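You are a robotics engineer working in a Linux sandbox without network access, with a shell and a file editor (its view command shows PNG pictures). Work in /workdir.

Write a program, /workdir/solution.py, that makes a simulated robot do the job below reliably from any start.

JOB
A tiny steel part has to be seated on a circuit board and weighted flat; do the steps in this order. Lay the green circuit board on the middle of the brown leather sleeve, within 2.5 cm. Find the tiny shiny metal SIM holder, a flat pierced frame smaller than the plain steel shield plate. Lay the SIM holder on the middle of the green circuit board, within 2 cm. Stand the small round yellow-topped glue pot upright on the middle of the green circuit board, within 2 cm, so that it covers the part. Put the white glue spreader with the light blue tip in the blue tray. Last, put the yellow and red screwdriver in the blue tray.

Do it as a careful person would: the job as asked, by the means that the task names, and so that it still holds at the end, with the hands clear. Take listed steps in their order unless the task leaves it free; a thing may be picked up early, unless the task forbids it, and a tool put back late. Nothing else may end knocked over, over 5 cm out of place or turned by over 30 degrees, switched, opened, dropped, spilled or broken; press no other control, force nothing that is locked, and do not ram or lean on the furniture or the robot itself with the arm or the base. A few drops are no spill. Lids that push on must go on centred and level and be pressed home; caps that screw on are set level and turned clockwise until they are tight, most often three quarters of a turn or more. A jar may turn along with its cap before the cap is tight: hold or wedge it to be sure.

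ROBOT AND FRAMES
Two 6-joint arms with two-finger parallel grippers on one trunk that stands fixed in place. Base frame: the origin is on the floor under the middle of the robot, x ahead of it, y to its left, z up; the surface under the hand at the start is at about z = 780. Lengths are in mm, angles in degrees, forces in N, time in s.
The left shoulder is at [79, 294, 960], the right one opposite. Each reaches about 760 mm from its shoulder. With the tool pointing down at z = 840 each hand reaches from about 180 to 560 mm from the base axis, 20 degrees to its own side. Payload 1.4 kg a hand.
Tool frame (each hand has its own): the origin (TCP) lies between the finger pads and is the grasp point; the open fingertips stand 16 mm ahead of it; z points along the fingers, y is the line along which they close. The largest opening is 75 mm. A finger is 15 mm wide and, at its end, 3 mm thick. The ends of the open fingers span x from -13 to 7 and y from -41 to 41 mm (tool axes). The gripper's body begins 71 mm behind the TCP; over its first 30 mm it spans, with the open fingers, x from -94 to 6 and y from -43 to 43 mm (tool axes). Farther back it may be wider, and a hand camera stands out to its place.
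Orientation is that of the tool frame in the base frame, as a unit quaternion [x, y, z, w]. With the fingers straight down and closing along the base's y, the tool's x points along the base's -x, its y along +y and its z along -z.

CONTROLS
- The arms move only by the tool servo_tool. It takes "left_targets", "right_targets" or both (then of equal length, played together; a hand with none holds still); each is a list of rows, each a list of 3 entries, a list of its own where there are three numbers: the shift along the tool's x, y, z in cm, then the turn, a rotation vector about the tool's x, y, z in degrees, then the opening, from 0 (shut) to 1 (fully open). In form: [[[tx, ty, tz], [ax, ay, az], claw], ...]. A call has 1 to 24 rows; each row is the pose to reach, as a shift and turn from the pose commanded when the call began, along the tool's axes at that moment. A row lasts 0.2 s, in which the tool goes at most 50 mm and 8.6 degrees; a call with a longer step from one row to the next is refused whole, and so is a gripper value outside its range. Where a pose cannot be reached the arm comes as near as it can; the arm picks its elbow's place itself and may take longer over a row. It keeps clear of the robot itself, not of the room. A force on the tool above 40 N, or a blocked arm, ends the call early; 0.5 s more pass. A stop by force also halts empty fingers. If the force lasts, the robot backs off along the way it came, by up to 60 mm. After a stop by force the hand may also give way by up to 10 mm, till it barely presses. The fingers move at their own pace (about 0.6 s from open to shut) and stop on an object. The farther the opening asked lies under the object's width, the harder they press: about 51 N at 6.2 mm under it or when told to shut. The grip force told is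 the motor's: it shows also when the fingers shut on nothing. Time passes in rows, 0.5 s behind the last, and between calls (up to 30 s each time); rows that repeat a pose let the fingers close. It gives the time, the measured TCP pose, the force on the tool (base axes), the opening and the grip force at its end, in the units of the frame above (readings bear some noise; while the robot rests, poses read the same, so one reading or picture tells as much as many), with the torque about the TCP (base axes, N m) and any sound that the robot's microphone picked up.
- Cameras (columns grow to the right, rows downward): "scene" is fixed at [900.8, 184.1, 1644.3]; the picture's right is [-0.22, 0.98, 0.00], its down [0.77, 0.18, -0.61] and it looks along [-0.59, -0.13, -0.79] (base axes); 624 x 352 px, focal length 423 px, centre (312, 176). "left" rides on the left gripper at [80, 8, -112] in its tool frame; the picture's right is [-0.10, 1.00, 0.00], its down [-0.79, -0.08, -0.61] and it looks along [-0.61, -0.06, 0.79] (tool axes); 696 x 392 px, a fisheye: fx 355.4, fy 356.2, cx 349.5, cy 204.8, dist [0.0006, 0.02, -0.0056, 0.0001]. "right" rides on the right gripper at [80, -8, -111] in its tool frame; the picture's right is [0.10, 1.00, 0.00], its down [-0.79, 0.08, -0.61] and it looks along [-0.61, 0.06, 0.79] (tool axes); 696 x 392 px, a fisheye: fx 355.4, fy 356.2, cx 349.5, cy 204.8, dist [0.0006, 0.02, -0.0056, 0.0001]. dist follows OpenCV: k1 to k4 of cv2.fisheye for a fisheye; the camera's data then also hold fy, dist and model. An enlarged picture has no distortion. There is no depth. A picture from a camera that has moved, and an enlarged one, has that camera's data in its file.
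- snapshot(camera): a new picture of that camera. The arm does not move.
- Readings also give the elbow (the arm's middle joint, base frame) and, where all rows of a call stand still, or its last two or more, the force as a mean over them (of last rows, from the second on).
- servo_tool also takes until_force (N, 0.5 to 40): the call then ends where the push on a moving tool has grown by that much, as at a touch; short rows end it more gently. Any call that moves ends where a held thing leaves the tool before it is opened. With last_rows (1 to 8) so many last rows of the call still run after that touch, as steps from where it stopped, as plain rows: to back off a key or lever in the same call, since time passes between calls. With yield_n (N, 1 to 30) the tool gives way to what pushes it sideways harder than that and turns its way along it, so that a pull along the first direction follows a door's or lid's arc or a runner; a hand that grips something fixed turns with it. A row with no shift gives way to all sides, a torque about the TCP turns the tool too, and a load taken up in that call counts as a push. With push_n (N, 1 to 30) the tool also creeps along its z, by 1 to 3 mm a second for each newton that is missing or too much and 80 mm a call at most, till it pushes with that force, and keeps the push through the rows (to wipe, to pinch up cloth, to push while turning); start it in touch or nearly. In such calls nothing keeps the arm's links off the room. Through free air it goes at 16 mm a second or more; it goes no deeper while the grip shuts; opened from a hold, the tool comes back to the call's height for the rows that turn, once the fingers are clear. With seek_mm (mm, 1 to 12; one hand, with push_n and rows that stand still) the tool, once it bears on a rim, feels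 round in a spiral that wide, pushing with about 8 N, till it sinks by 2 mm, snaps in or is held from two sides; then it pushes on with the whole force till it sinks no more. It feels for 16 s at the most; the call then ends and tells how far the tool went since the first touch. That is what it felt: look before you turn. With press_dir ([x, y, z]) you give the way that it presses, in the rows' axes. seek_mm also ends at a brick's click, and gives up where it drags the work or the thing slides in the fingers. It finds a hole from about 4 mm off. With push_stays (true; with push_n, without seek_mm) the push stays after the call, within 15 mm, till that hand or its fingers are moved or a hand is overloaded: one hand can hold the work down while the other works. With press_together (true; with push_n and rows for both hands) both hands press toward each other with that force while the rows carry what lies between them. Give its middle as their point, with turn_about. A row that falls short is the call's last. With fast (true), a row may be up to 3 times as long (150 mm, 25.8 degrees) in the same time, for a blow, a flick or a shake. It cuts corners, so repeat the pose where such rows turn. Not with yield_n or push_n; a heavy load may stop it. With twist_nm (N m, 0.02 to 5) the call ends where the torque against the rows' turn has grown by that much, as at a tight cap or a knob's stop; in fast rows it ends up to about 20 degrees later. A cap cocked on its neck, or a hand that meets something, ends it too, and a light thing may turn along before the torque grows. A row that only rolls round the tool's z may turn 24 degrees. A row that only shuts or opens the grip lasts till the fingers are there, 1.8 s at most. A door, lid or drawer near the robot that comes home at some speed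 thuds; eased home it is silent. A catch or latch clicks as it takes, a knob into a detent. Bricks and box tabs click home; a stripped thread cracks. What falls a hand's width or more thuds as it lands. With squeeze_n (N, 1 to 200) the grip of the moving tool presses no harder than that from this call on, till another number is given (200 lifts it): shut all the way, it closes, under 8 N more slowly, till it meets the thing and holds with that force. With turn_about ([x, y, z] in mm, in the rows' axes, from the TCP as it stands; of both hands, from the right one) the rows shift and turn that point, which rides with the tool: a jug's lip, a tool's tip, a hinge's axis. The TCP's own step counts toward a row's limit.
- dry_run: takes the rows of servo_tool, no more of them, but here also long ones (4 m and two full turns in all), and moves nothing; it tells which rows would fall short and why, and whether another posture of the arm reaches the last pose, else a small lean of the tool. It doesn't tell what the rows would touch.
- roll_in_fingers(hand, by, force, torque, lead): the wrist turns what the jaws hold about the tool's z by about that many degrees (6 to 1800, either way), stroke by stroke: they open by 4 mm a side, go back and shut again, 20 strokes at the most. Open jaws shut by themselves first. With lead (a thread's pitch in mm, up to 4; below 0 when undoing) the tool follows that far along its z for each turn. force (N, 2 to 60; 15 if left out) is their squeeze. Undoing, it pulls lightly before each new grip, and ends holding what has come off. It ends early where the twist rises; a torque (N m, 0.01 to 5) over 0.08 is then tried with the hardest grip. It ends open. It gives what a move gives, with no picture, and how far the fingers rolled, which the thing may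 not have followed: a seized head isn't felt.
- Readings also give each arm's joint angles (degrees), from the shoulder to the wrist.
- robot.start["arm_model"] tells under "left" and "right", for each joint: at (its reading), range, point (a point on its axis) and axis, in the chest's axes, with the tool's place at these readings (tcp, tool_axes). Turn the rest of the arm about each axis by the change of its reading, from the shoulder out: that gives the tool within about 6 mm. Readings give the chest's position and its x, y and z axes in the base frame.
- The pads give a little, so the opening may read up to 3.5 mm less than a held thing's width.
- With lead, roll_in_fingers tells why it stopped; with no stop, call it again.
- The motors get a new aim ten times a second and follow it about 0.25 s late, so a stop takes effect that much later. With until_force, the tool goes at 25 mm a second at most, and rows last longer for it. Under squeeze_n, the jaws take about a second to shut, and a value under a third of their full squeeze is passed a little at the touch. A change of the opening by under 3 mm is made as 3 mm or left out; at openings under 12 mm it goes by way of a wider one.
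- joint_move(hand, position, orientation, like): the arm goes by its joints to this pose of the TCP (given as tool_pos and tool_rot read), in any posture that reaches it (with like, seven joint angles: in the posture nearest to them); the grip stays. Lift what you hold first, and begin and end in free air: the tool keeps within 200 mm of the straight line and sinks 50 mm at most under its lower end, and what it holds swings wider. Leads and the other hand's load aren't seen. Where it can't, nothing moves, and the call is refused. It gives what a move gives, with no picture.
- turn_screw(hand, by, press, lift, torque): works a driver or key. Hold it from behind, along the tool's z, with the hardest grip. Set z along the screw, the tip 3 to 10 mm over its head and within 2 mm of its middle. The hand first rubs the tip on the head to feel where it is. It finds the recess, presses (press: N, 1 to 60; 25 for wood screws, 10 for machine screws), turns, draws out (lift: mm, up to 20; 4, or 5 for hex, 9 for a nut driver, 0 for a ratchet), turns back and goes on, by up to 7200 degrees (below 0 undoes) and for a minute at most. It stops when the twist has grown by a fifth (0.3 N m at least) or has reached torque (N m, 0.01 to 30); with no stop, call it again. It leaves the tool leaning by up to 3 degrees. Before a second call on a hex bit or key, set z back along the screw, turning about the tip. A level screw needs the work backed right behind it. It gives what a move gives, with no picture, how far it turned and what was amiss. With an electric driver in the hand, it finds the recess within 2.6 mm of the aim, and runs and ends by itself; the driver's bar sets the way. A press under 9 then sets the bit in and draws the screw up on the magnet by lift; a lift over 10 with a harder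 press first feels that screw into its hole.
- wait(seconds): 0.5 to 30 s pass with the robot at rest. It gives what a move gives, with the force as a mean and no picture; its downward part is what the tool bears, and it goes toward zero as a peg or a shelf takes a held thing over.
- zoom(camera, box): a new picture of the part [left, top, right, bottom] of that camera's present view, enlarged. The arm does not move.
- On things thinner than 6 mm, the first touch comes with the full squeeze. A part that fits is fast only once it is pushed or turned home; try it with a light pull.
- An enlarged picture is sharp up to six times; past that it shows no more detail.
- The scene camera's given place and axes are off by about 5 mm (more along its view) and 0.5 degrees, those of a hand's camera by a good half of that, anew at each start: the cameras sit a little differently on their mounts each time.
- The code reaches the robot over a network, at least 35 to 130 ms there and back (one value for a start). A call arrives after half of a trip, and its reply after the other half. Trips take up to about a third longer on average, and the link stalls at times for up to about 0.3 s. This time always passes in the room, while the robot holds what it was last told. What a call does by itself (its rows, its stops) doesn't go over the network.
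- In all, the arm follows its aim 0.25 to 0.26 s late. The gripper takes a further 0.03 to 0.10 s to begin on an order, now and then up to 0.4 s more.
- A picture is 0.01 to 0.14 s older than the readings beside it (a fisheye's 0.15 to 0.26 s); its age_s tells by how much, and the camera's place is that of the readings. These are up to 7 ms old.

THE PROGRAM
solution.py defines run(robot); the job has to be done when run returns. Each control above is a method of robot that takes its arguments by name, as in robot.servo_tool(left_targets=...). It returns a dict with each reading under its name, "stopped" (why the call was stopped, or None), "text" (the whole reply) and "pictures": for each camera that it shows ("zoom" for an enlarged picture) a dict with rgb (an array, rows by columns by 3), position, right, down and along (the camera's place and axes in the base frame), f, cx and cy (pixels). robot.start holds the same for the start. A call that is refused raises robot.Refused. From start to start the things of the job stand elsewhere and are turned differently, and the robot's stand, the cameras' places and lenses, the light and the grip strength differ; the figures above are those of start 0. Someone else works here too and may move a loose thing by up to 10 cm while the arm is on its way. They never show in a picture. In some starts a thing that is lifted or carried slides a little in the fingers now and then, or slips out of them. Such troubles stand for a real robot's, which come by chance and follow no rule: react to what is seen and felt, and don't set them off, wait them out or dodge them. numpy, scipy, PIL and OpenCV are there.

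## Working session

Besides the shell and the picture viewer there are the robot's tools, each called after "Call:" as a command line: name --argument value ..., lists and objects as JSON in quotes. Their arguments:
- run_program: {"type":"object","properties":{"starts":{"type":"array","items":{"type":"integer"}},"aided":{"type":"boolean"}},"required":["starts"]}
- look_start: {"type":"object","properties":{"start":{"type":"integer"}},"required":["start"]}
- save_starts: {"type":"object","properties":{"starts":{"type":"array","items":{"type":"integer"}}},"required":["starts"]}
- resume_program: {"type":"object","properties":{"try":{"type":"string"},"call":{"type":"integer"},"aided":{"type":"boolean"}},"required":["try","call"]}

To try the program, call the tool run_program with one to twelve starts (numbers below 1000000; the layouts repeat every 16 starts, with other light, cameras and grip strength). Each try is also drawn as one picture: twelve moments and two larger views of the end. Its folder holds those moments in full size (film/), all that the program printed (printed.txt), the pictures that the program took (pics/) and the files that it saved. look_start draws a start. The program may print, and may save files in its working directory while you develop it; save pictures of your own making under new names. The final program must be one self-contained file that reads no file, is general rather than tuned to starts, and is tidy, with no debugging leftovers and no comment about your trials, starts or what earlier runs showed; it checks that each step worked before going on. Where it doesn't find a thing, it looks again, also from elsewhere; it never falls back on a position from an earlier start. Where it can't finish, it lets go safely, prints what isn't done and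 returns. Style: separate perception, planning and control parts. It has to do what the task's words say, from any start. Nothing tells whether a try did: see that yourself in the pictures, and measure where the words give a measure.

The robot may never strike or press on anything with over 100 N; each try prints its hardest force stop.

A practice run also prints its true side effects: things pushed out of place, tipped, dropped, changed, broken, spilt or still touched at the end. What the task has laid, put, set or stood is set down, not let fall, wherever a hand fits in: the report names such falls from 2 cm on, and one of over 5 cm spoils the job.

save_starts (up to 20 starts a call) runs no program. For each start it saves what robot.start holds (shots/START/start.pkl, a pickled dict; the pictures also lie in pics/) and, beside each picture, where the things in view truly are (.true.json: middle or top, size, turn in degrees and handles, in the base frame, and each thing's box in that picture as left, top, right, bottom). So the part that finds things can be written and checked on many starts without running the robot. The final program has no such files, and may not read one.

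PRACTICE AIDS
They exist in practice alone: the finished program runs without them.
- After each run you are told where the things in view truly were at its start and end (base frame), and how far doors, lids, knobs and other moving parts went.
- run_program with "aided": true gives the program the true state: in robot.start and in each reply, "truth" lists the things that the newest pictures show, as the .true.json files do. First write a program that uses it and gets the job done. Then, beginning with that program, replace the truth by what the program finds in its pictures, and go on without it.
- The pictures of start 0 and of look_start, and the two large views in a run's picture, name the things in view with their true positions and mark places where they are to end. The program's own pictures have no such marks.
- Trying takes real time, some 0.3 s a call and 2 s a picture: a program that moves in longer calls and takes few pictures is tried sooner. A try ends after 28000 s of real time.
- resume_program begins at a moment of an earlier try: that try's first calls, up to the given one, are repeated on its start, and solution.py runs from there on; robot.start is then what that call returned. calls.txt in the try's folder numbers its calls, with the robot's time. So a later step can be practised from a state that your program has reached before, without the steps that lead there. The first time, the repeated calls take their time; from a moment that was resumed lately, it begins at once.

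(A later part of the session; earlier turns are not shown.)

```bash
cd /workdir; cat dev/parts/80_job.py
```

```text
# ======================================================================================
# Control: the job
# ======================================================================================

@dataclass(frozen=True)
class Step:
    """Bring a thing onto the middle of a base, to within `within` mm, or into the tray."""
    shape: Shape
    base: Shape
    within: float
    words: str


STEPS = (
    Step(BOARD, SLEEVE, 25.0, "lay the circuit board on the sleeve"),
    Step(SIM, BOARD, 20.0, "lay the SIM holder on the circuit board"),
    Step(POT, BOARD, 20.0, "stand the glue pot on the SIM holder"),
    Step(SPREADER, TRAY, 0.0, "put the glue spreader in the tray"),
    Step(SCREWDRIVER, TRAY, 0.0, "put the screwdriver in the tray"))
COVERING = 15.0
ATTEMPTS = 8


class Job:
    def __init__(self, robot):
        self.bench = Bench(robot)
        self.things = self.bench.things
        self.hands = {name: Hand(robot, name) for name in HANDS}
        self.holding = None
        self.failures = collections.Counter()
        self.fallen = set()
        self.done = 0

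    # ---- steps

    def work(self):
        """Work at the first step that is not seen to be done, as long as it has attempts left."""
        attempts = collections.Counter()
        while True:
            try:
                self.review()
                if self.done == len(STEPS) or attempts[self.done] >= ATTEMPTS:
                    return
                step = STEPS[self.done]
                hand, plan = self.approach(step)
                self.pick(hand, step.shape, plan.grasp)
                self.deliver(hand, step, plan)
            except Setback as setback:
                print(f"setback: {setback}")
                self.let_go()
            attempts[self.done] += 1
            if attempts[self.done] > ATTEMPTS:
                return

    def review(self):
        """Look at the bench and count the steps that are done; those counted before must still hold."""
        self.park()
        self.bench.survey()
        self.locate(shape for step in STEPS[:self.done] for shape in (step.shape, step.base))
        self.done = next((k for k in range(self.done) if not self.achieved(STEPS[k], 0.9)), self.done)
        for step in STEPS[self.done:]:
            self.locate((step.shape, step.base))
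            if step.shape in self.fallen or not self.achieved(step, 0.6):
                return
            print(f"done: {step.words}")
            self.done += 1

    def achieved(self, step, share):
        """Whether the step holds within that share of what it allows."""
        thing, base = self.things[step.shape], self.things[step.base]
        if step.base is TRAY:
            return base.distance(thing.corners(0)).max() < 0
        covering = step.shape is not POT or flat_distance(thing.centre, self.things[SIM].centre) < share * COVERING
        return covering and flat_distance(thing.centre, base.centre) < share * step.within

    def obstacles(self, but=None):
        return Obstacles(self.bench.others(but), self.bench.clutter, self.bench.contents, self.bench.table)

    def places(self, step, obstacles):
        base = self.things[step.base]
        if step.base is TRAY:
            return places_in(step.shape, base, obstacles)
        if step.shape is POT:
            part = self.things[SIM]
            base = replace(part, centre=part.centre + 0.25 * (base.centre - part.centre) * [1, 1, 0])
        return places_on(step.shape, base)

    # ---- looking

    def park(self, but=None):
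        obstacles = None if self.bench.clutter is None else self.obstacles()
        for hand in self.hands.values():
            if hand is not but:
                hand.park(obstacles)
                if not hand.camera.mount_fitted:
                    hand.camera.fit(hand.width)

    def locate(self, shapes):
        """Make sure of these things, from the top down; one that lies under another is taken to be there."""
        for shape in sorted(set(shapes), key=SHAPES.index, reverse=True):
            if not self.bench.is_covered(shape) and not self.bench.confirm(shape):
                self.hunt(shape)

    def nearest_hand(self, point):
        return min(self.hands.values(), key=lambda hand: flat_distance(hand.arm.base, point))

    def view_from_near(self, point):
        hand = self.nearest_hand(point)
        self.park(but=hand)
        hand.travel(viewpoint(hand.arm, point), self.obstacles())
        hand.look(self.bench.cloth)
        return hand

    def hunt(self, shape):
        """Search with the hands' cameras: first where the thing last was, then everywhere."""
        last = self.things.get(shape)
        for point in ([last.centre] if last else []) + search_points():
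            hand = self.view_from_near(point)
            thing = last and hand.camera.view.shows(last.centre) and hand.camera.see(last, 16.0)
            if not thing:
                thing = self.bench.search(shape, [hand.camera.view], point - 150, point + 150)
                thing = thing and hand.camera.see(thing, 12.0)
            if thing:
                self.bench.enter(thing)
                return
        raise Setback(f"the {shape.name} is nowhere to be seen")

    def triangulate(self, shape):
        """Measure the height of a thing that may lie on top of others."""
        first = self.things[shape]
        hand = self.view_from_near(first.centre)
        thing = replace(first, centre=slide(first.centre, first.eye, TABLE_Z + shape.level + 10))
        for radius in (110.0, 10.0):
            seen = hand.camera.see(thing, radius)
            if seen is None:
                raise Setback(f"the {shape.name} is not where it was")
            thing = replace(seen, centre=sight_crossing(first, seen))
        if np.linalg.norm(thing.centre - slide(first.centre, first.eye, thing.centre[2])) > 8 \
                or not -6 < thing.foot - TABLE_Z < TALLEST:
            raise Setback(f"the {shape.name} has been moved")
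        self.things[shape] = thing

    def sight(self, hand, shape, cover=()):
        """Find a thing anew in the hand's latest picture. Gives how far it has moved."""
        last = self.things[shape]
        cover = [*cover, *self.bench.lying_on(last)]
        seen = hand.camera.see(last, 16.0, cover)
        if seen and shape.round:
            ray = unit(seen.centre - seen.eye)
            seen = replace(seen, centre=seen.eye + ray * (ray @ (last.centre - seen.eye)))
        elif seen is None and not shape.round:
            seen = hand.camera.see(last, 115.0, cover)
            seen = seen and self.bench.rested(seen)
        if seen is None:
            self.bench.unconfirmed += [last] * (shape is not TRAY)
            raise Setback(f"the {shape.name} is not where it was")
        if np.linalg.norm(seen.centre - last.centre) < 16 and (shape is TRAY or not hand.sure):
            hand.arm.shift += (last.centre - seen.centre) * (shape is not TRAY)
            return 0.0
        self.things[shape] = seen
        return last.change(seen)

    # ---- picking

    def plan(self, step, hand):
        """The best plan of either arm; by way of the table if one arm alone does badly.

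        Grips that have failed are avoided, and a hand that is already in place is favoured.
        """
        def bias(arm, grasp, pose):
            ready = hand is not None and hand.arm is arm and hand.is_near(grasp.vantage(pose), 45.0)
            return 20.0 * self.failures[arm, grasp.grip] - 22.0 * ready

        thing, obstacles = self.things[step.shape], self.obstacles(but=step.shape)
        arms = [hand.arm for hand in self.hands.values()]
        places = self.places(step, obstacles)
        plans = [plan_move(arm, thing, places, obstacles, bias) for arm in arms]
        if min(plan.cost for plan in plans) > RELAY_COST + 15:
            finisher = self.nearest_hand(self.things[step.base].centre).arm
            plans += [plan_relay(arm, finisher, thing, places, obstacles, bias) for arm in arms]
        best = min(plans, key=lambda plan: plan.cost)
        if best.grasp is None:
            raise Setback(f"the {step.shape.name} is out of reach")
        return best

    def approach(self, step):
        """Bring a hand above the thing, with a plan that fits what it sees from there."""
        shape, hand = step.shape, None
        self.fallen.discard(shape)
        if shape.round:
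            self.triangulate(shape)
        for _ in range(5):
            plan = self.plan(step, hand)
            vantage = plan.arm.within_reach(plan.grasp.vantage(self.things[shape].pose))
            if hand and hand.arm is plan.arm and hand.is_near(vantage, 45.0):
                return hand, plan
            hand = self.hands[plan.arm.name]
            self.park(but=hand)
            hand.travel(vantage, self.obstacles())
            hand.look(self.bench.cloth)
            self.sight(hand, shape)
        raise Setback(f"the {shape.name} does not stay put")

    def pick(self, hand, shape, grasp):
        grip = grasp.grip

        def goal(back=0.0):
            pose = self.things[shape].pose
            return hand.arm.within_reach((pose @ grasp.hold).shifted(back * grasp.approach(pose)))

        def check():
            if self.sight(hand, shape) > 18:
                raise Setback(f"the {shape.name} has been moved")

        hand.open(grasp.opening)
        hand.settle(goal(20 + 0.5 * shape.size[2]), 2.5)
        for tries_left in range(3, -1, -1):
            hand.look(self.bench.cloth)
            check()
            hand.settle(goal(8 + shape.size[2] * (not shape.round)))
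            if grip.tip_gap:
                hand.settle(goal())
            else:
                hand.lower(goal())
            hand.look(self.bench.cloth)
            if not grip.tip_gap and self.things[shape].foot < TABLE_Z + 1:
                hand.touch(TABLE_Z)
            check()
            miss = np.abs(goal().inverse().apply(hand.pose.p))
            if np.all(miss < (grip.tolerance, grip.slack - 2.5, 3.5)) or not tries_left:
                break
            hand.withdraw(grasp.approach(self.things[shape].pose), 12.0)
        thing = self.things[shape]
        hand.shut(grip.squeeze)
        held = hand.pose.inverse() @ thing.pose
        grasp.hold = Pose(held.p * [1, 0, 1], grasp.hold.R.T).inverse()
        self.holding = (hand, thing, grasp)
        self.check_hold()
        hand.withdraw(UP, 22.0)
        self.check_hold()

    def check_hold(self):
        hand, thing, grasp = self.holding
        if not -5.0 < hand.width - grasp.grip.width < 3.5:
            raise Setback(f"the {thing.shape.name} is not held: the fingers are {hand.width:.0f} mm apart")

    # ---- placing

    def carry(self, tool, obstacles):
        hand, thing, grasp = self.holding
        load = grasp.hold.inverse().apply(body_points(thing.shape))
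        hand.travel(hand.arm.within_reach(tool), obstacles, load)
        self.check_hold()

    def held(self):
        """The held thing where the grasp puts it."""
        hand, thing, grasp = self.holding
        return thing.at(hand.pose @ grasp.hold.inverse())

    def choose_place(self, places, obstacles, near=None):
        hand, _, grasp = self.holding
        if near is not None:
            places = cheapest_first((cost + 0.1 * np.linalg.norm(near.p - pose.p)
                                     + 10 * np.linalg.norm(near.R[:, 0] - pose.R[:, 0]), pose) for cost, pose in places)
        _, place = best_place(hand.arm, grasp, places, obstacles)
        if place is None:
            raise Setback("the place is out of reach")
        return place

    def deliver(self, hand, step, plan):
        place, obstacles = plan.place, self.obstacles(but=step.shape)
        del self.things[step.shape]
        if step.base is TRAY and not plan.relay:
            above = (place @ plan.grasp.hold).shifted(UP * 62)
            self.carry(over_cloth(hand.arm, hand.pose, above, self.bench.table), obstacles)
            hand.look(self.bench.cloth)
        for _ in range(0 if plan.relay else 4):
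            tool = place @ plan.grasp.hold
            ahead = -unit(tool.R[:, 0] * [1, 1, 0])
            self.carry(tool.shifted(UP * 62 if step.base is TRAY else UP * 30 + ahead * 25), obstacles)
            hand.look(self.bench.cloth)
            moved = self.sight_base(hand, step)
            obstacles = self.obstacles()
            place = self.choose_place(self.places(step, obstacles), obstacles, place)
            if moved < 25:
                break
        self.set_down(place, obstacles)
        hand.look(self.bench.cloth)
        self.sight(hand, step.shape)

    def sight_base(self, hand, step):
        """Find the base anew; what lies on it is taken to have moved with it."""
        before = self.things[step.base]
        riders = self.bench.lying_on(before)
        try:
            moved = self.sight(hand, step.base, [self.held()])
        except Setback:
            if step.base is TRAY:
                return 0.0
            raise
        for rider in riders:
            if moved > 6:
                rider = rider.at(self.things[step.base].pose @ before.pose.inverse() @ rider.pose)
            seen = step.base is not TRAY and hand.sure and hand.camera.see(rider, 10.0, [self.held()])
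            self.things[rider.shape] = seen or rider
        if not all(self.achieved(earlier, 0.9) for earlier in STEPS[:self.done] if earlier.base is not TRAY):
            raise Setback("an earlier step has been undone")
        return moved

    def set_down(self, place, obstacles):
        hand, thing, grasp = self.holding
        if not hand.is_near(place @ grasp.hold, 60.0):
            self.carry((place @ grasp.hold).shifted(UP * 30), obstacles)
        hand.settle((place @ grasp.hold).shifted(UP * max(self.held().centre[2] - place.p[2] - 12, 16)), 3.0)
        hand.settle((place @ grasp.hold).shifted(UP * 12), 2.0)
        self.check_hold()
        hand.look(self.bench.cloth)
        expected = self.held()
        seen = hand.camera.see(expected, 12.0)
        if seen and not thing.shape.round and expected.change(seen) < 25:
            turned = wrap(seen.yaw - expected.yaw) * bool(thing.shape.period)
            grasp.hold = (hand.pose @ grasp.hold.inverse()).moved(
                seen.centre - expected.centre, UP * turned).inverse() @ hand.pose
        hand.lower(place @ grasp.hold, thing.shape not in (BOARD, SIM) or not hand.sure)
        self.release()

    def release(self):
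        hand, thing, grasp = self.holding
        self.things[thing.shape] = self.bench.rested(replace(self.held(), eye=self.held().centre + UP * 1e6))
        self.holding = None
        hand.ease()
        hand.open(hand.width + 14)
        hand.withdraw(way_out(hand.pose), 58.0)

    def let_go(self):
        """After a setback: set down what is still held, open the fingers and lift the hands."""
        if self.holding:
            hand, thing, grasp = self.holding
            self.things.pop(thing.shape, None)
            self.failures[hand.arm, grasp.grip] += 1
            try:
                self.check_hold()
                if flat_distance(self.held().centre, thing.centre) > 15:
                    obstacles = self.obstacles()
                    self.set_down(self.choose_place(relay_places(thing, hand.arm, obstacles), obstacles,
                                                    hand.pose @ grasp.hold.inverse()), obstacles)
                else:
                    hand.lower(thing.pose @ grasp.hold)
            except Setback:
                self.fallen.add(thing.shape)
            self.things.setdefault(thing.shape, thing)
            self.holding = None
        for hand in self.hands.values():
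            if not hand.parked:
                with contextlib.suppress(Setback):
                    hand.open(max(hand.width + 14, 30))
                    hand.withdraw(way_out(hand.pose), 30.0)


def run(robot):
    job = Job(robot)
    job.work()
    with contextlib.suppress(Setback):
        job.park()
    for step in STEPS[job.done:]:
        print(f"not done: {step.words}")
```

```bash
cd /workdir; cat dev/parts/10_geometry.py dev/parts/20_camera.py dev/parts/30_gripper.py
```

```text
"""Seat a SIM holder on a circuit board under a glue pot, then put two tools in the tray.

Perception turns camera pictures into top views of the bench, finds the things in them and
measures where a hand truly is by matching its camera's view to the table cloth.
Planning chooses hands, grasps and places from the arm model.
Control moves the hands under visual feedback and checks every step.
Lengths are in mm and angles in radians, in the robot's base frame.
"""
import collections
import contextlib
import copy
import functools
import itertools
from dataclasses import dataclass, field, replace

import cv2
import numpy as np
from scipy import ndimage
from scipy.optimize import least_squares
from scipy.spatial.transform import Rotation

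TABLE_Z = 780.0
UP = np.array([0.0, 0.0, 1.0])
HANDS = ("left", "right")


# ======================================================================================
# Geometry
# ======================================================================================

def turn(vector):
    """Rotation matrix of a rotation vector."""
    return cv2.Rodrigues(np.asarray(vector, float))[0]


def turn_vector(matrix):
    return Rotation.from_matrix(matrix).as_rotvec()


def yaw_turn(angle):
    return turn(UP * angle)


def heading(angle):
    return np.array([np.cos(angle), np.sin(angle), 0.0])


def unit(vector):
    return vector / np.linalg.norm(vector, axis=-1, keepdims=True)


def wrap(angle, period=2 * np.pi):
    return (angle + period / 2) % period - period / 2


def flat_distance(a, b):
    return float(np.hypot(a[0] - b[0], a[1] - b[1]))


def block(xs, ys, zs, spacing):
    """Points that fill a box, with one spacing or one for each axis."""
    lines = (np.linspace(low, high, int(np.ceil((high - low) / step)) + 1)
             for (low, high), step in zip((xs, ys, zs), np.broadcast_to(spacing, 3)))
    return np.array(list(itertools.product(*lines)))


class Pose:
    """A rigid frame: origin p and axes R (columns)."""

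    def __init__(self, p, R):
        self.p = np.array(p, float)
        self.R = np.array(R, float)

    def __matmul__(self, other):
        return Pose(self.p + self.R @ other.p, self.R @ other.R)

    def inverse(self):
        return Pose(-self.R.T @ self.p, self.R.T)

    def apply(self, points):
        return np.asarray(points, float) @ self.R.T + self.p

    def shifted(self, shift):
        return Pose(self.p + shift, self.R)

    def gap(self, other):
        """Shift and rotation vector, in base axes, that lead from this pose to the other."""
        return other.p - self.p, turn_vector(other.R @ self.R.T)

    def moved(self, shift, rotation):
        return Pose(self.p + shift, turn(rotation) @ self.R)


# ======================================================================================
# Perception: cameras, top views and the cloth map
# ======================================================================================

CLOTH_COLOUR = np.array([68.0, 97.0, 134.0])


class View:
    """A picture with its camera model (pinhole or fisheye)."""

    def __init__(self, picture):
        self.rgb = picture["rgb"]
        axes = np.array([picture["right"], picture["down"], picture["along"]], float).T
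        u, _, vt = np.linalg.svd(axes)
        self.pose = Pose(picture["position"], u @ vt)
        self.focal = np.array([picture["f"], picture.get("fy", picture["f"])], float)
        self.centre = np.array([picture["cx"], picture["cy"]], float) - 0.5
        self.dist = picture.get("dist")
        self.hidden = None
        self.gains = np.ones(3, np.float32)

    def placed(self, pose):
        view = copy.copy(self)
        view.pose = pose
        return view

    def project(self, points):
        return self.pixels((np.asarray(points, float) - self.pose.p) @ self.pose.R)

    def pixels(self, local):
        """Pixels of points given in the camera's own frame."""
        if self.dist is None:
            return local[..., :2] / np.maximum(local[..., 2:], 1e-3) * self.focal + self.centre
        radius = np.hypot(local[..., 0], local[..., 1]) + 1e-9
        angle = np.arctan2(radius, local[..., 2])
        bent = angle * np.polyval([*self.dist[::-1], 1.0], angle * angle)
        return local[..., :2] * (bent / radius)[..., None] * self.focal + self.centre

    def shows(self, points, margin=0.0):
        pixel = self.project(points)
        size = np.array(self.rgb.shape[1::-1])
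        return np.all((pixel > margin - 0.6) & (pixel < size - 0.4 - margin), axis=-1)


def slide(points, eye, z):
    """The points at height z that lie on the same lines of sight as the given ones."""
    rays = points - eye
    return eye + rays * (z - eye[2]) / rays[..., 2:]


class TopView:
    """Pictures redrawn on a level plane: rows run along x, columns along y."""

    def __init__(self, views, low, high, step, z):
        self.low, self.step, self.z = np.array(low[:2], float), step, z
        self.eye = views[0].pose.p
        self.shape = tuple(int(n) for n in np.ceil((np.array(high[:2]) - self.low) / step))
        self.rgb = np.zeros(self.shape + (3,), np.float32)
        self.valid = np.zeros(self.shape, bool)
        for view in views:
            self._draw(view)

    @classmethod
    def around(cls, views, point, radius, step, z):
        return cls(views, point[:2] - radius, point[:2] + radius, step, z)

    def world(self, cells):
        xy = self.low + np.asarray(cells, float) * self.step
        return np.concatenate([xy, np.full(xy.shape[:-1] + (1,), self.z)], axis=-1)

    def cell(self, points):
        return (np.asarray(points, float)[..., :2] - self.low) / self.step

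    def cells(self, stride=1):
        return np.stack(np.mgrid[:self.shape[0]:stride, :self.shape[1]:stride], axis=-1)

    def sample(self, image, points, fill=0.0):
        return ndimage.map_coordinates(image.astype(np.float32, copy=False),
                                       np.moveaxis(self.cell(points), -1, 0), order=1, cval=fill)

    def _draw(self, view):
        stride = 12
        coarse = self.cells(stride)
        seen = coarse[view.shows(self.world(coarse))]
        if not len(seen):
            return
        low = np.maximum(seen.min(0) - 3 * stride, 0)
        high = np.minimum(seen.max(0) + 3 * stride, self.shape)
        part = np.s_[low[0]:high[0], low[1]:high[1]]
        pixel = view.project(self.world(np.stack(np.mgrid[part], axis=-1))).astype(np.float32)
        size = np.array(view.rgb.shape[1::-1])
        inside = np.all((pixel > -0.6) & (pixel < size - 0.4), axis=-1)
        pixel[~inside] = 0
        if view.hidden is not None:
            inside &= cv2.remap(view.hidden, pixel, None, cv2.INTER_NEAREST) == 0
        middle = self.world(seen.mean(0))
        spans = view.project(middle + np.eye(3)[:2] * self.step) - view.project(middle)
        shrink = np.linalg.svd(spans)[1].min()
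        source = view.rgb * view.gains
        if shrink > 1.2:
            source = cv2.GaussianBlur(source, (0, 0), 0.45 * shrink)
        drawn = cv2.remap(source, pixel, None, cv2.INTER_LINEAR, borderMode=cv2.BORDER_REPLICATE)
        self.rgb[part][inside] = drawn[inside]
        self.valid[part] |= inside


def blur(image, sigma):
    return cv2.GaussianBlur(image.astype(np.float32, copy=False), (0, 0), max(sigma, 0.3))


def disc(radius):
    size = 2 * max(1, int(round(radius))) + 1
    return cv2.getStructuringElement(cv2.MORPH_ELLIPSE, (size, size))


def morph(mask, operation, radius):
    return cv2.morphologyEx(mask.astype(np.uint8), operation, disc(radius)) > 0


def blueness(rgb):
    return (rgb[..., 2] - rgb[..., 0]) / (rgb[..., 2] + rgb[..., 0] + 20.0)


def colour_gains(rgb):
    """Channel gains that undo light and colour cast, judged by the blue cloth in a picture."""
    pixels = rgb.reshape(-1, 3).astype(np.float32)
    blue = blueness(pixels)
    cloth = pixels[blue > max(0.06, 0.45 * np.percentile(blue, 92))]
    if len(cloth) < 0.02 * len(pixels):
        return np.ones(3, np.float32)
    return (CLOTH_COLOUR / np.median(cloth, axis=0)).astype(np.float32)


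def cloth_mask(top):
    """Where a top view shows blue, with the cloth's pale stripes filled in."""
    blue = blueness(blur(top.rgb, 1.0 / top.step))
    bluish = blue[top.valid & (blue > 0.06)]
    if bluish.size < 50:
        return np.zeros(top.shape, bool)
    mask = top.valid & (blue > 0.4 * np.median(bluish))
    mask = morph(morph(mask, cv2.MORPH_OPEN, 1.5 / top.step), cv2.MORPH_CLOSE, 6.0 / top.step)
    return morph(mask & top.valid, cv2.MORPH_ERODE, 2.0 / top.step)


def cloth_pattern(top):
    """The cloth's pattern free of light and colour cast (zero elsewhere), and its mask."""
    mask = cloth_mask(top)
    weight = mask.astype(np.float32)[..., None]

    def smooth(image, millimetres):
        sigma = millimetres / top.step
        return blur(image * weight, sigma) / (blur(weight, sigma)[..., None] + 1e-4)

    level = np.log(top.rgb[..., [0, 2]] + 12.0)
    detail = smooth(level, 0.8) - smooth(level, 7.0)
    spread = np.sqrt(smooth(detail * detail, 9.0) + 0.04 ** 2)
    return (detail / spread * weight).astype(np.float32), mask


class ClothMap:
    """The cloth as the scene camera sees it; hand cameras are located against it."""

    LOW, HIGH = (140.0, -640.0), (900.0, 700.0)
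    ROUNDS = ((2.0, 56, 52, 5.0), (2.0, 44, 12, 2.5), (1.0, 32, 4, 1.0), (1.0, 26, 3, 0.7))

    def __init__(self, views):
        self.layers = {}
        for step in (1.0, 2.0):
            top = TopView(views, self.LOW, self.HIGH, step, TABLE_Z)
            self.layers[step] = (top, *cloth_pattern(top))

    def locate(self, view, guess, rough=True):
        """The camera's true pose, or None. Unless rough, the guess must be good to 10 mm."""
        pose, share, count = guess, 0.0, 0
        for step, patch, search, tolerance in self.ROUNDS[0 if rough else 1:]:
            seen, true = self._matches(view.placed(pose), step, patch, search)
            if len(seen) < 8:
                return None
            pose, agree = self._fit(pose, seen, true, tolerance)
            share, count = agree.mean(), agree.sum()
        shift, rotation = guess.gap(pose)
        plausible = np.linalg.norm(shift) < 60 and np.linalg.norm(rotation) < 0.25
        return pose if plausible and share > 0.55 and count >= 14 else None

    def _matches(self, view, step, patch, search):
        """Pairs of table points: where the view puts a patch of cloth and where the map has it."""
        chart, known, known_mask = self.layers[step]
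        radius = np.clip(1.5 * (view.pose.p[2] - TABLE_Z), 150, 300)
        middle = view.pose.p + 0.4 * radius * view.pose.R[:, 2]
        low = np.clip(np.round(chart.cell(middle - radius)), 0, chart.shape).astype(int)
        high = np.clip(np.round(chart.cell(middle + radius)), 0, chart.shape).astype(int)
        half, reach = int(patch / 2 / step), int(search / step)
        if np.any(high - low < 4 * half):
            return [], []
        top = TopView([view], chart.world(low), chart.world(high), step, TABLE_Z)
        pattern, mask = cloth_pattern(top)
        stride = int(np.clip(np.sqrt(mask.sum() / 260.0), half / 2, 2 * half))
        seen, true = [], []
        for cell in top.cells(stride).reshape(-1, 2):
            corner = cell + low - half - reach
            span = 2 * (half + reach)
            if np.any(cell < half) or np.any(cell + half > top.shape) or np.any(corner < 0) \
                    or np.any(corner + span > chart.shape):
                continue
            own = np.s_[cell[0] - half:cell[0] + half, cell[1] - half:cell[1] + half]
            area = np.s_[corner[0]:corner[0] + span, corner[1]:corner[1] + span]
            if mask[own].mean() < 0.7 or known_mask[area].mean() < 0.4 or pattern[own].std() < 0.45:
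                continue
            score = cv2.matchTemplate(known[area], pattern[own], cv2.TM_CCORR_NORMED)
            peak = refined_peak(score)
            if peak is not None and score.max() > 0.5:
                seen.append(top.world(cell))
                true.append(top.world(cell + peak - reach))
        return np.array(seen), np.array(true)

    @staticmethod
    def _fit(pose, seen, true, tolerance):
        """The camera pose that most pairs agree with."""
        rays = unit(seen - pose.p)
        scale = np.linalg.norm(seen - pose.p, axis=1)
        weight = np.minimum(1.0, 1.3 * np.median(scale) / scale)[:, None]

        def errors(change, pick=slice(None)):
            eye = pose.p + change[:3]
            turned = rays[pick] @ turn(change[3:] / 200.0).T
            hits = eye + turned * (TABLE_Z - eye[2]) / np.minimum(turned[:, 2:], -0.05)
            return ((hits - true[pick]) * weight[pick])[:, :2]

        def improve(change, pick, rounds):
            for _ in range(rounds):
                base = errors(change, pick).ravel()
                slopes = np.stack([errors(change + e, pick).ravel() - base for e in np.eye(6) * 0.1], 1) * 10
                change = change - np.linalg.solve(slopes.T @ slopes + 1e-3 * np.eye(6),
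                                                  slopes.T @ base + 1e-3 * change)
            return change

        def cost(change):
            return np.minimum(np.linalg.norm(errors(change), axis=1), tolerance).sum()

        chance = np.random.default_rng(0)
        trials = [improve(np.zeros(6), chance.choice(len(seen), 4, replace=False), 2)
                  for _ in range(150 if tolerance > 3 else 30)]
        best = min(trials, key=cost)
        for _ in range(3):
            agree = np.linalg.norm(errors(best), axis=1) < tolerance
            if agree.sum() >= 4:
                best = improve(best, agree, 2)
        return pose.moved(best[:3], best[3:] / 200.0), agree


def refined_peak(score):
    """Row and column of a score's maximum, between cells; None if it lies on the border."""
    i, j = np.unravel_index(np.argmax(score), score.shape)
    if not (0 < i < score.shape[0] - 1 and 0 < j < score.shape[1] - 1):
        return None
    s = score[i - 1:i + 2, j - 1:j + 2].astype(float)
    slope = np.array([s[2, 1] - s[0, 1], s[1, 2] - s[1, 0]]) / 2
    mixed = (s[2, 2] + s[0, 0] - s[2, 0] - s[0, 2]) / 4
    bend = np.array([[s[2, 1] + s[0, 1] - 2 * s[1, 1], mixed], [mixed, s[1, 2] + s[1, 0] - 2 * s[1, 1]]])
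    return np.array([i, j]) - np.clip(np.linalg.solve(bend - 1e-6 * np.eye(2), slope), -1, 1)


# ======================================================================================
# Perception: the gripper in its own camera
# ======================================================================================

TIP_Z = 16.0
TIP_CORNERS = np.array([[-5.5, 0.0, TIP_Z], [7.0, 0.0, TIP_Z]])
FULL_OPENING = 75.0
FINGER_SECTIONS = np.array([
    # z, front x, back x, outer y (from the pad's face)
    [16.0, 6.0, -6.0, 2.4],
    [0.0, 6.5, -20.0, 6.0],
    [-16.0, 6.5, -35.0, 13.0],
    [-36.0, 6.5, -58.0, 22.0],
    [-50.0, 6.5, -94.0, 27.0],
    [-68.0, 6.5, -94.0, 27.0]])
FINGER_OUTLINE = np.array([
    [6.5, 4.65, 2.0], [6.3, 2.3, 15.2], [6.0, 1.95, 16.0], [5.2, 0.0, 16.0],
    [-5.1, 0.0, 16.0], [-17.3, -0.15, 1.5]])
OUTLINE_WEIGHTS = np.array([1.0, 0.3, 0.7, 0.8, 0.8]) / 3.6


def finger_points(points, side, width):
    """Points of a finger in the tool frame, for an opening of that width."""
    return (np.asarray(points, float) + [0.0, width / 2, 0.0]) * [1.0, side, 1.0]


def along_path(corners, spacing):
    """Evenly spaced points on a polyline, and its direction at each."""
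    points, directions = [], []
    for a, b in itertools.pairwise(np.asarray(corners, float)):
        count = max(1, int(round(np.linalg.norm(b - a) / spacing)))
        points += [a + (b - a) * (k + 0.5) / count for k in range(count)]
        directions += [unit(b - a)] * count
    return np.array(points), np.array(directions)


def gripper_mask(view, mount, width, pad):
    """The pixels of a hand camera's picture that the gripper covers, grown by pad (mm)."""
    mask = np.zeros(view.rgb.shape[:2], np.uint8)
    to_camera = mount.inverse()
    rings = [[[x, y, z] for x in (front + pad, back - pad) for y in (-pad, outer + pad)]
             for z, front, back, outer in FINGER_SECTIONS + [pad, 0, 0, 0]]
    solids = [finger_points(a + b, side, width) for side in (-1, 1) for a, b in itertools.pairwise(rings)]
    solids.append(list(itertools.product((-94, 9), (-66, -33, 0, 33, 66), (-62, -90))))
    for solid in solids:
        pixel = np.clip(view.pixels(to_camera.apply(solid)), -3000, 3000).astype(np.int32)
        cv2.fillConvexPoly(mask, cv2.convexHull(pixel), 1)
    return mask


def edge_field(rgb, floor):
    """Sharp edges as complex numbers: twice the normal's angle, fading out below the floor."""
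    image = blur(np.sqrt(rgb.astype(np.float32)), 0.8)
    image -= 0.8 * blur(image, 3.0)
    slope = cv2.Sobel(image, cv2.CV_32F, 0, 1) / 8 + 1j * cv2.Sobel(image, cv2.CV_32F, 1, 0) / 8
    edges = np.mean(slope * slope, axis=-1) / (np.mean(np.abs(slope) ** 2, axis=-1) + floor ** 2)
    return blur(np.dstack([edges.real, edges.imag]), 0.8)


def fit_mount(view, mount, width):
    """The camera's place on the tool, corrected so that the open fingertips fit their picture."""
    reach = int(0.06 * view.focal[0])
    field = np.pad(edge_field(view.rgb, 0.1), ((3 * reach,) * 2, (3 * reach,) * 2, (0, 0)))
    places, pixels = [], []
    for side in (-1, 1):
        outline = finger_points(FINGER_OUTLINE, side, width)
        corners = view.pixels(mount.inverse().apply(outline))[:, ::-1]
        origin = np.floor(corners.min(0)).astype(int) - 3
        template = np.zeros((*(np.ceil(corners.max(0)).astype(int) - origin + 4), 2), np.float32)
        for (a, b), weight in zip(itertools.pairwise(corners - origin), OUTLINE_WEIGHTS):
            cells = np.round(a + (b - a) * np.linspace(0.08, 0.92, 60)[:, None]).astype(int)
            edge = -complex(*unit(b - a)) ** 2 * weight / len(cells)
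            np.add.at(template, tuple(cells.T), (edge.real, edge.imag))
        low = origin + 2 * reach
        high = low + template.shape[:2] + 2 * reach
        score = cv2.matchTemplate(field[low[0]:high[0], low[1]:high[1]], blur(template, 0.7), cv2.TM_CCORR)
        peak = refined_peak(score)
        if peak is None or score.max() < 0.3:
            return None
        places.append(outline[2])
        pixels.append((corners[2] + peak - reach)[::-1])
    fit = least_squares(
        lambda s: (view.pixels(mount.shifted(s).inverse().apply(places)) - pixels).ravel(), np.zeros(3))
    return mount.shifted(fit.x) if np.linalg.norm(fit.x) < 15 and np.abs(fit.fun).max() < 9 else None
```

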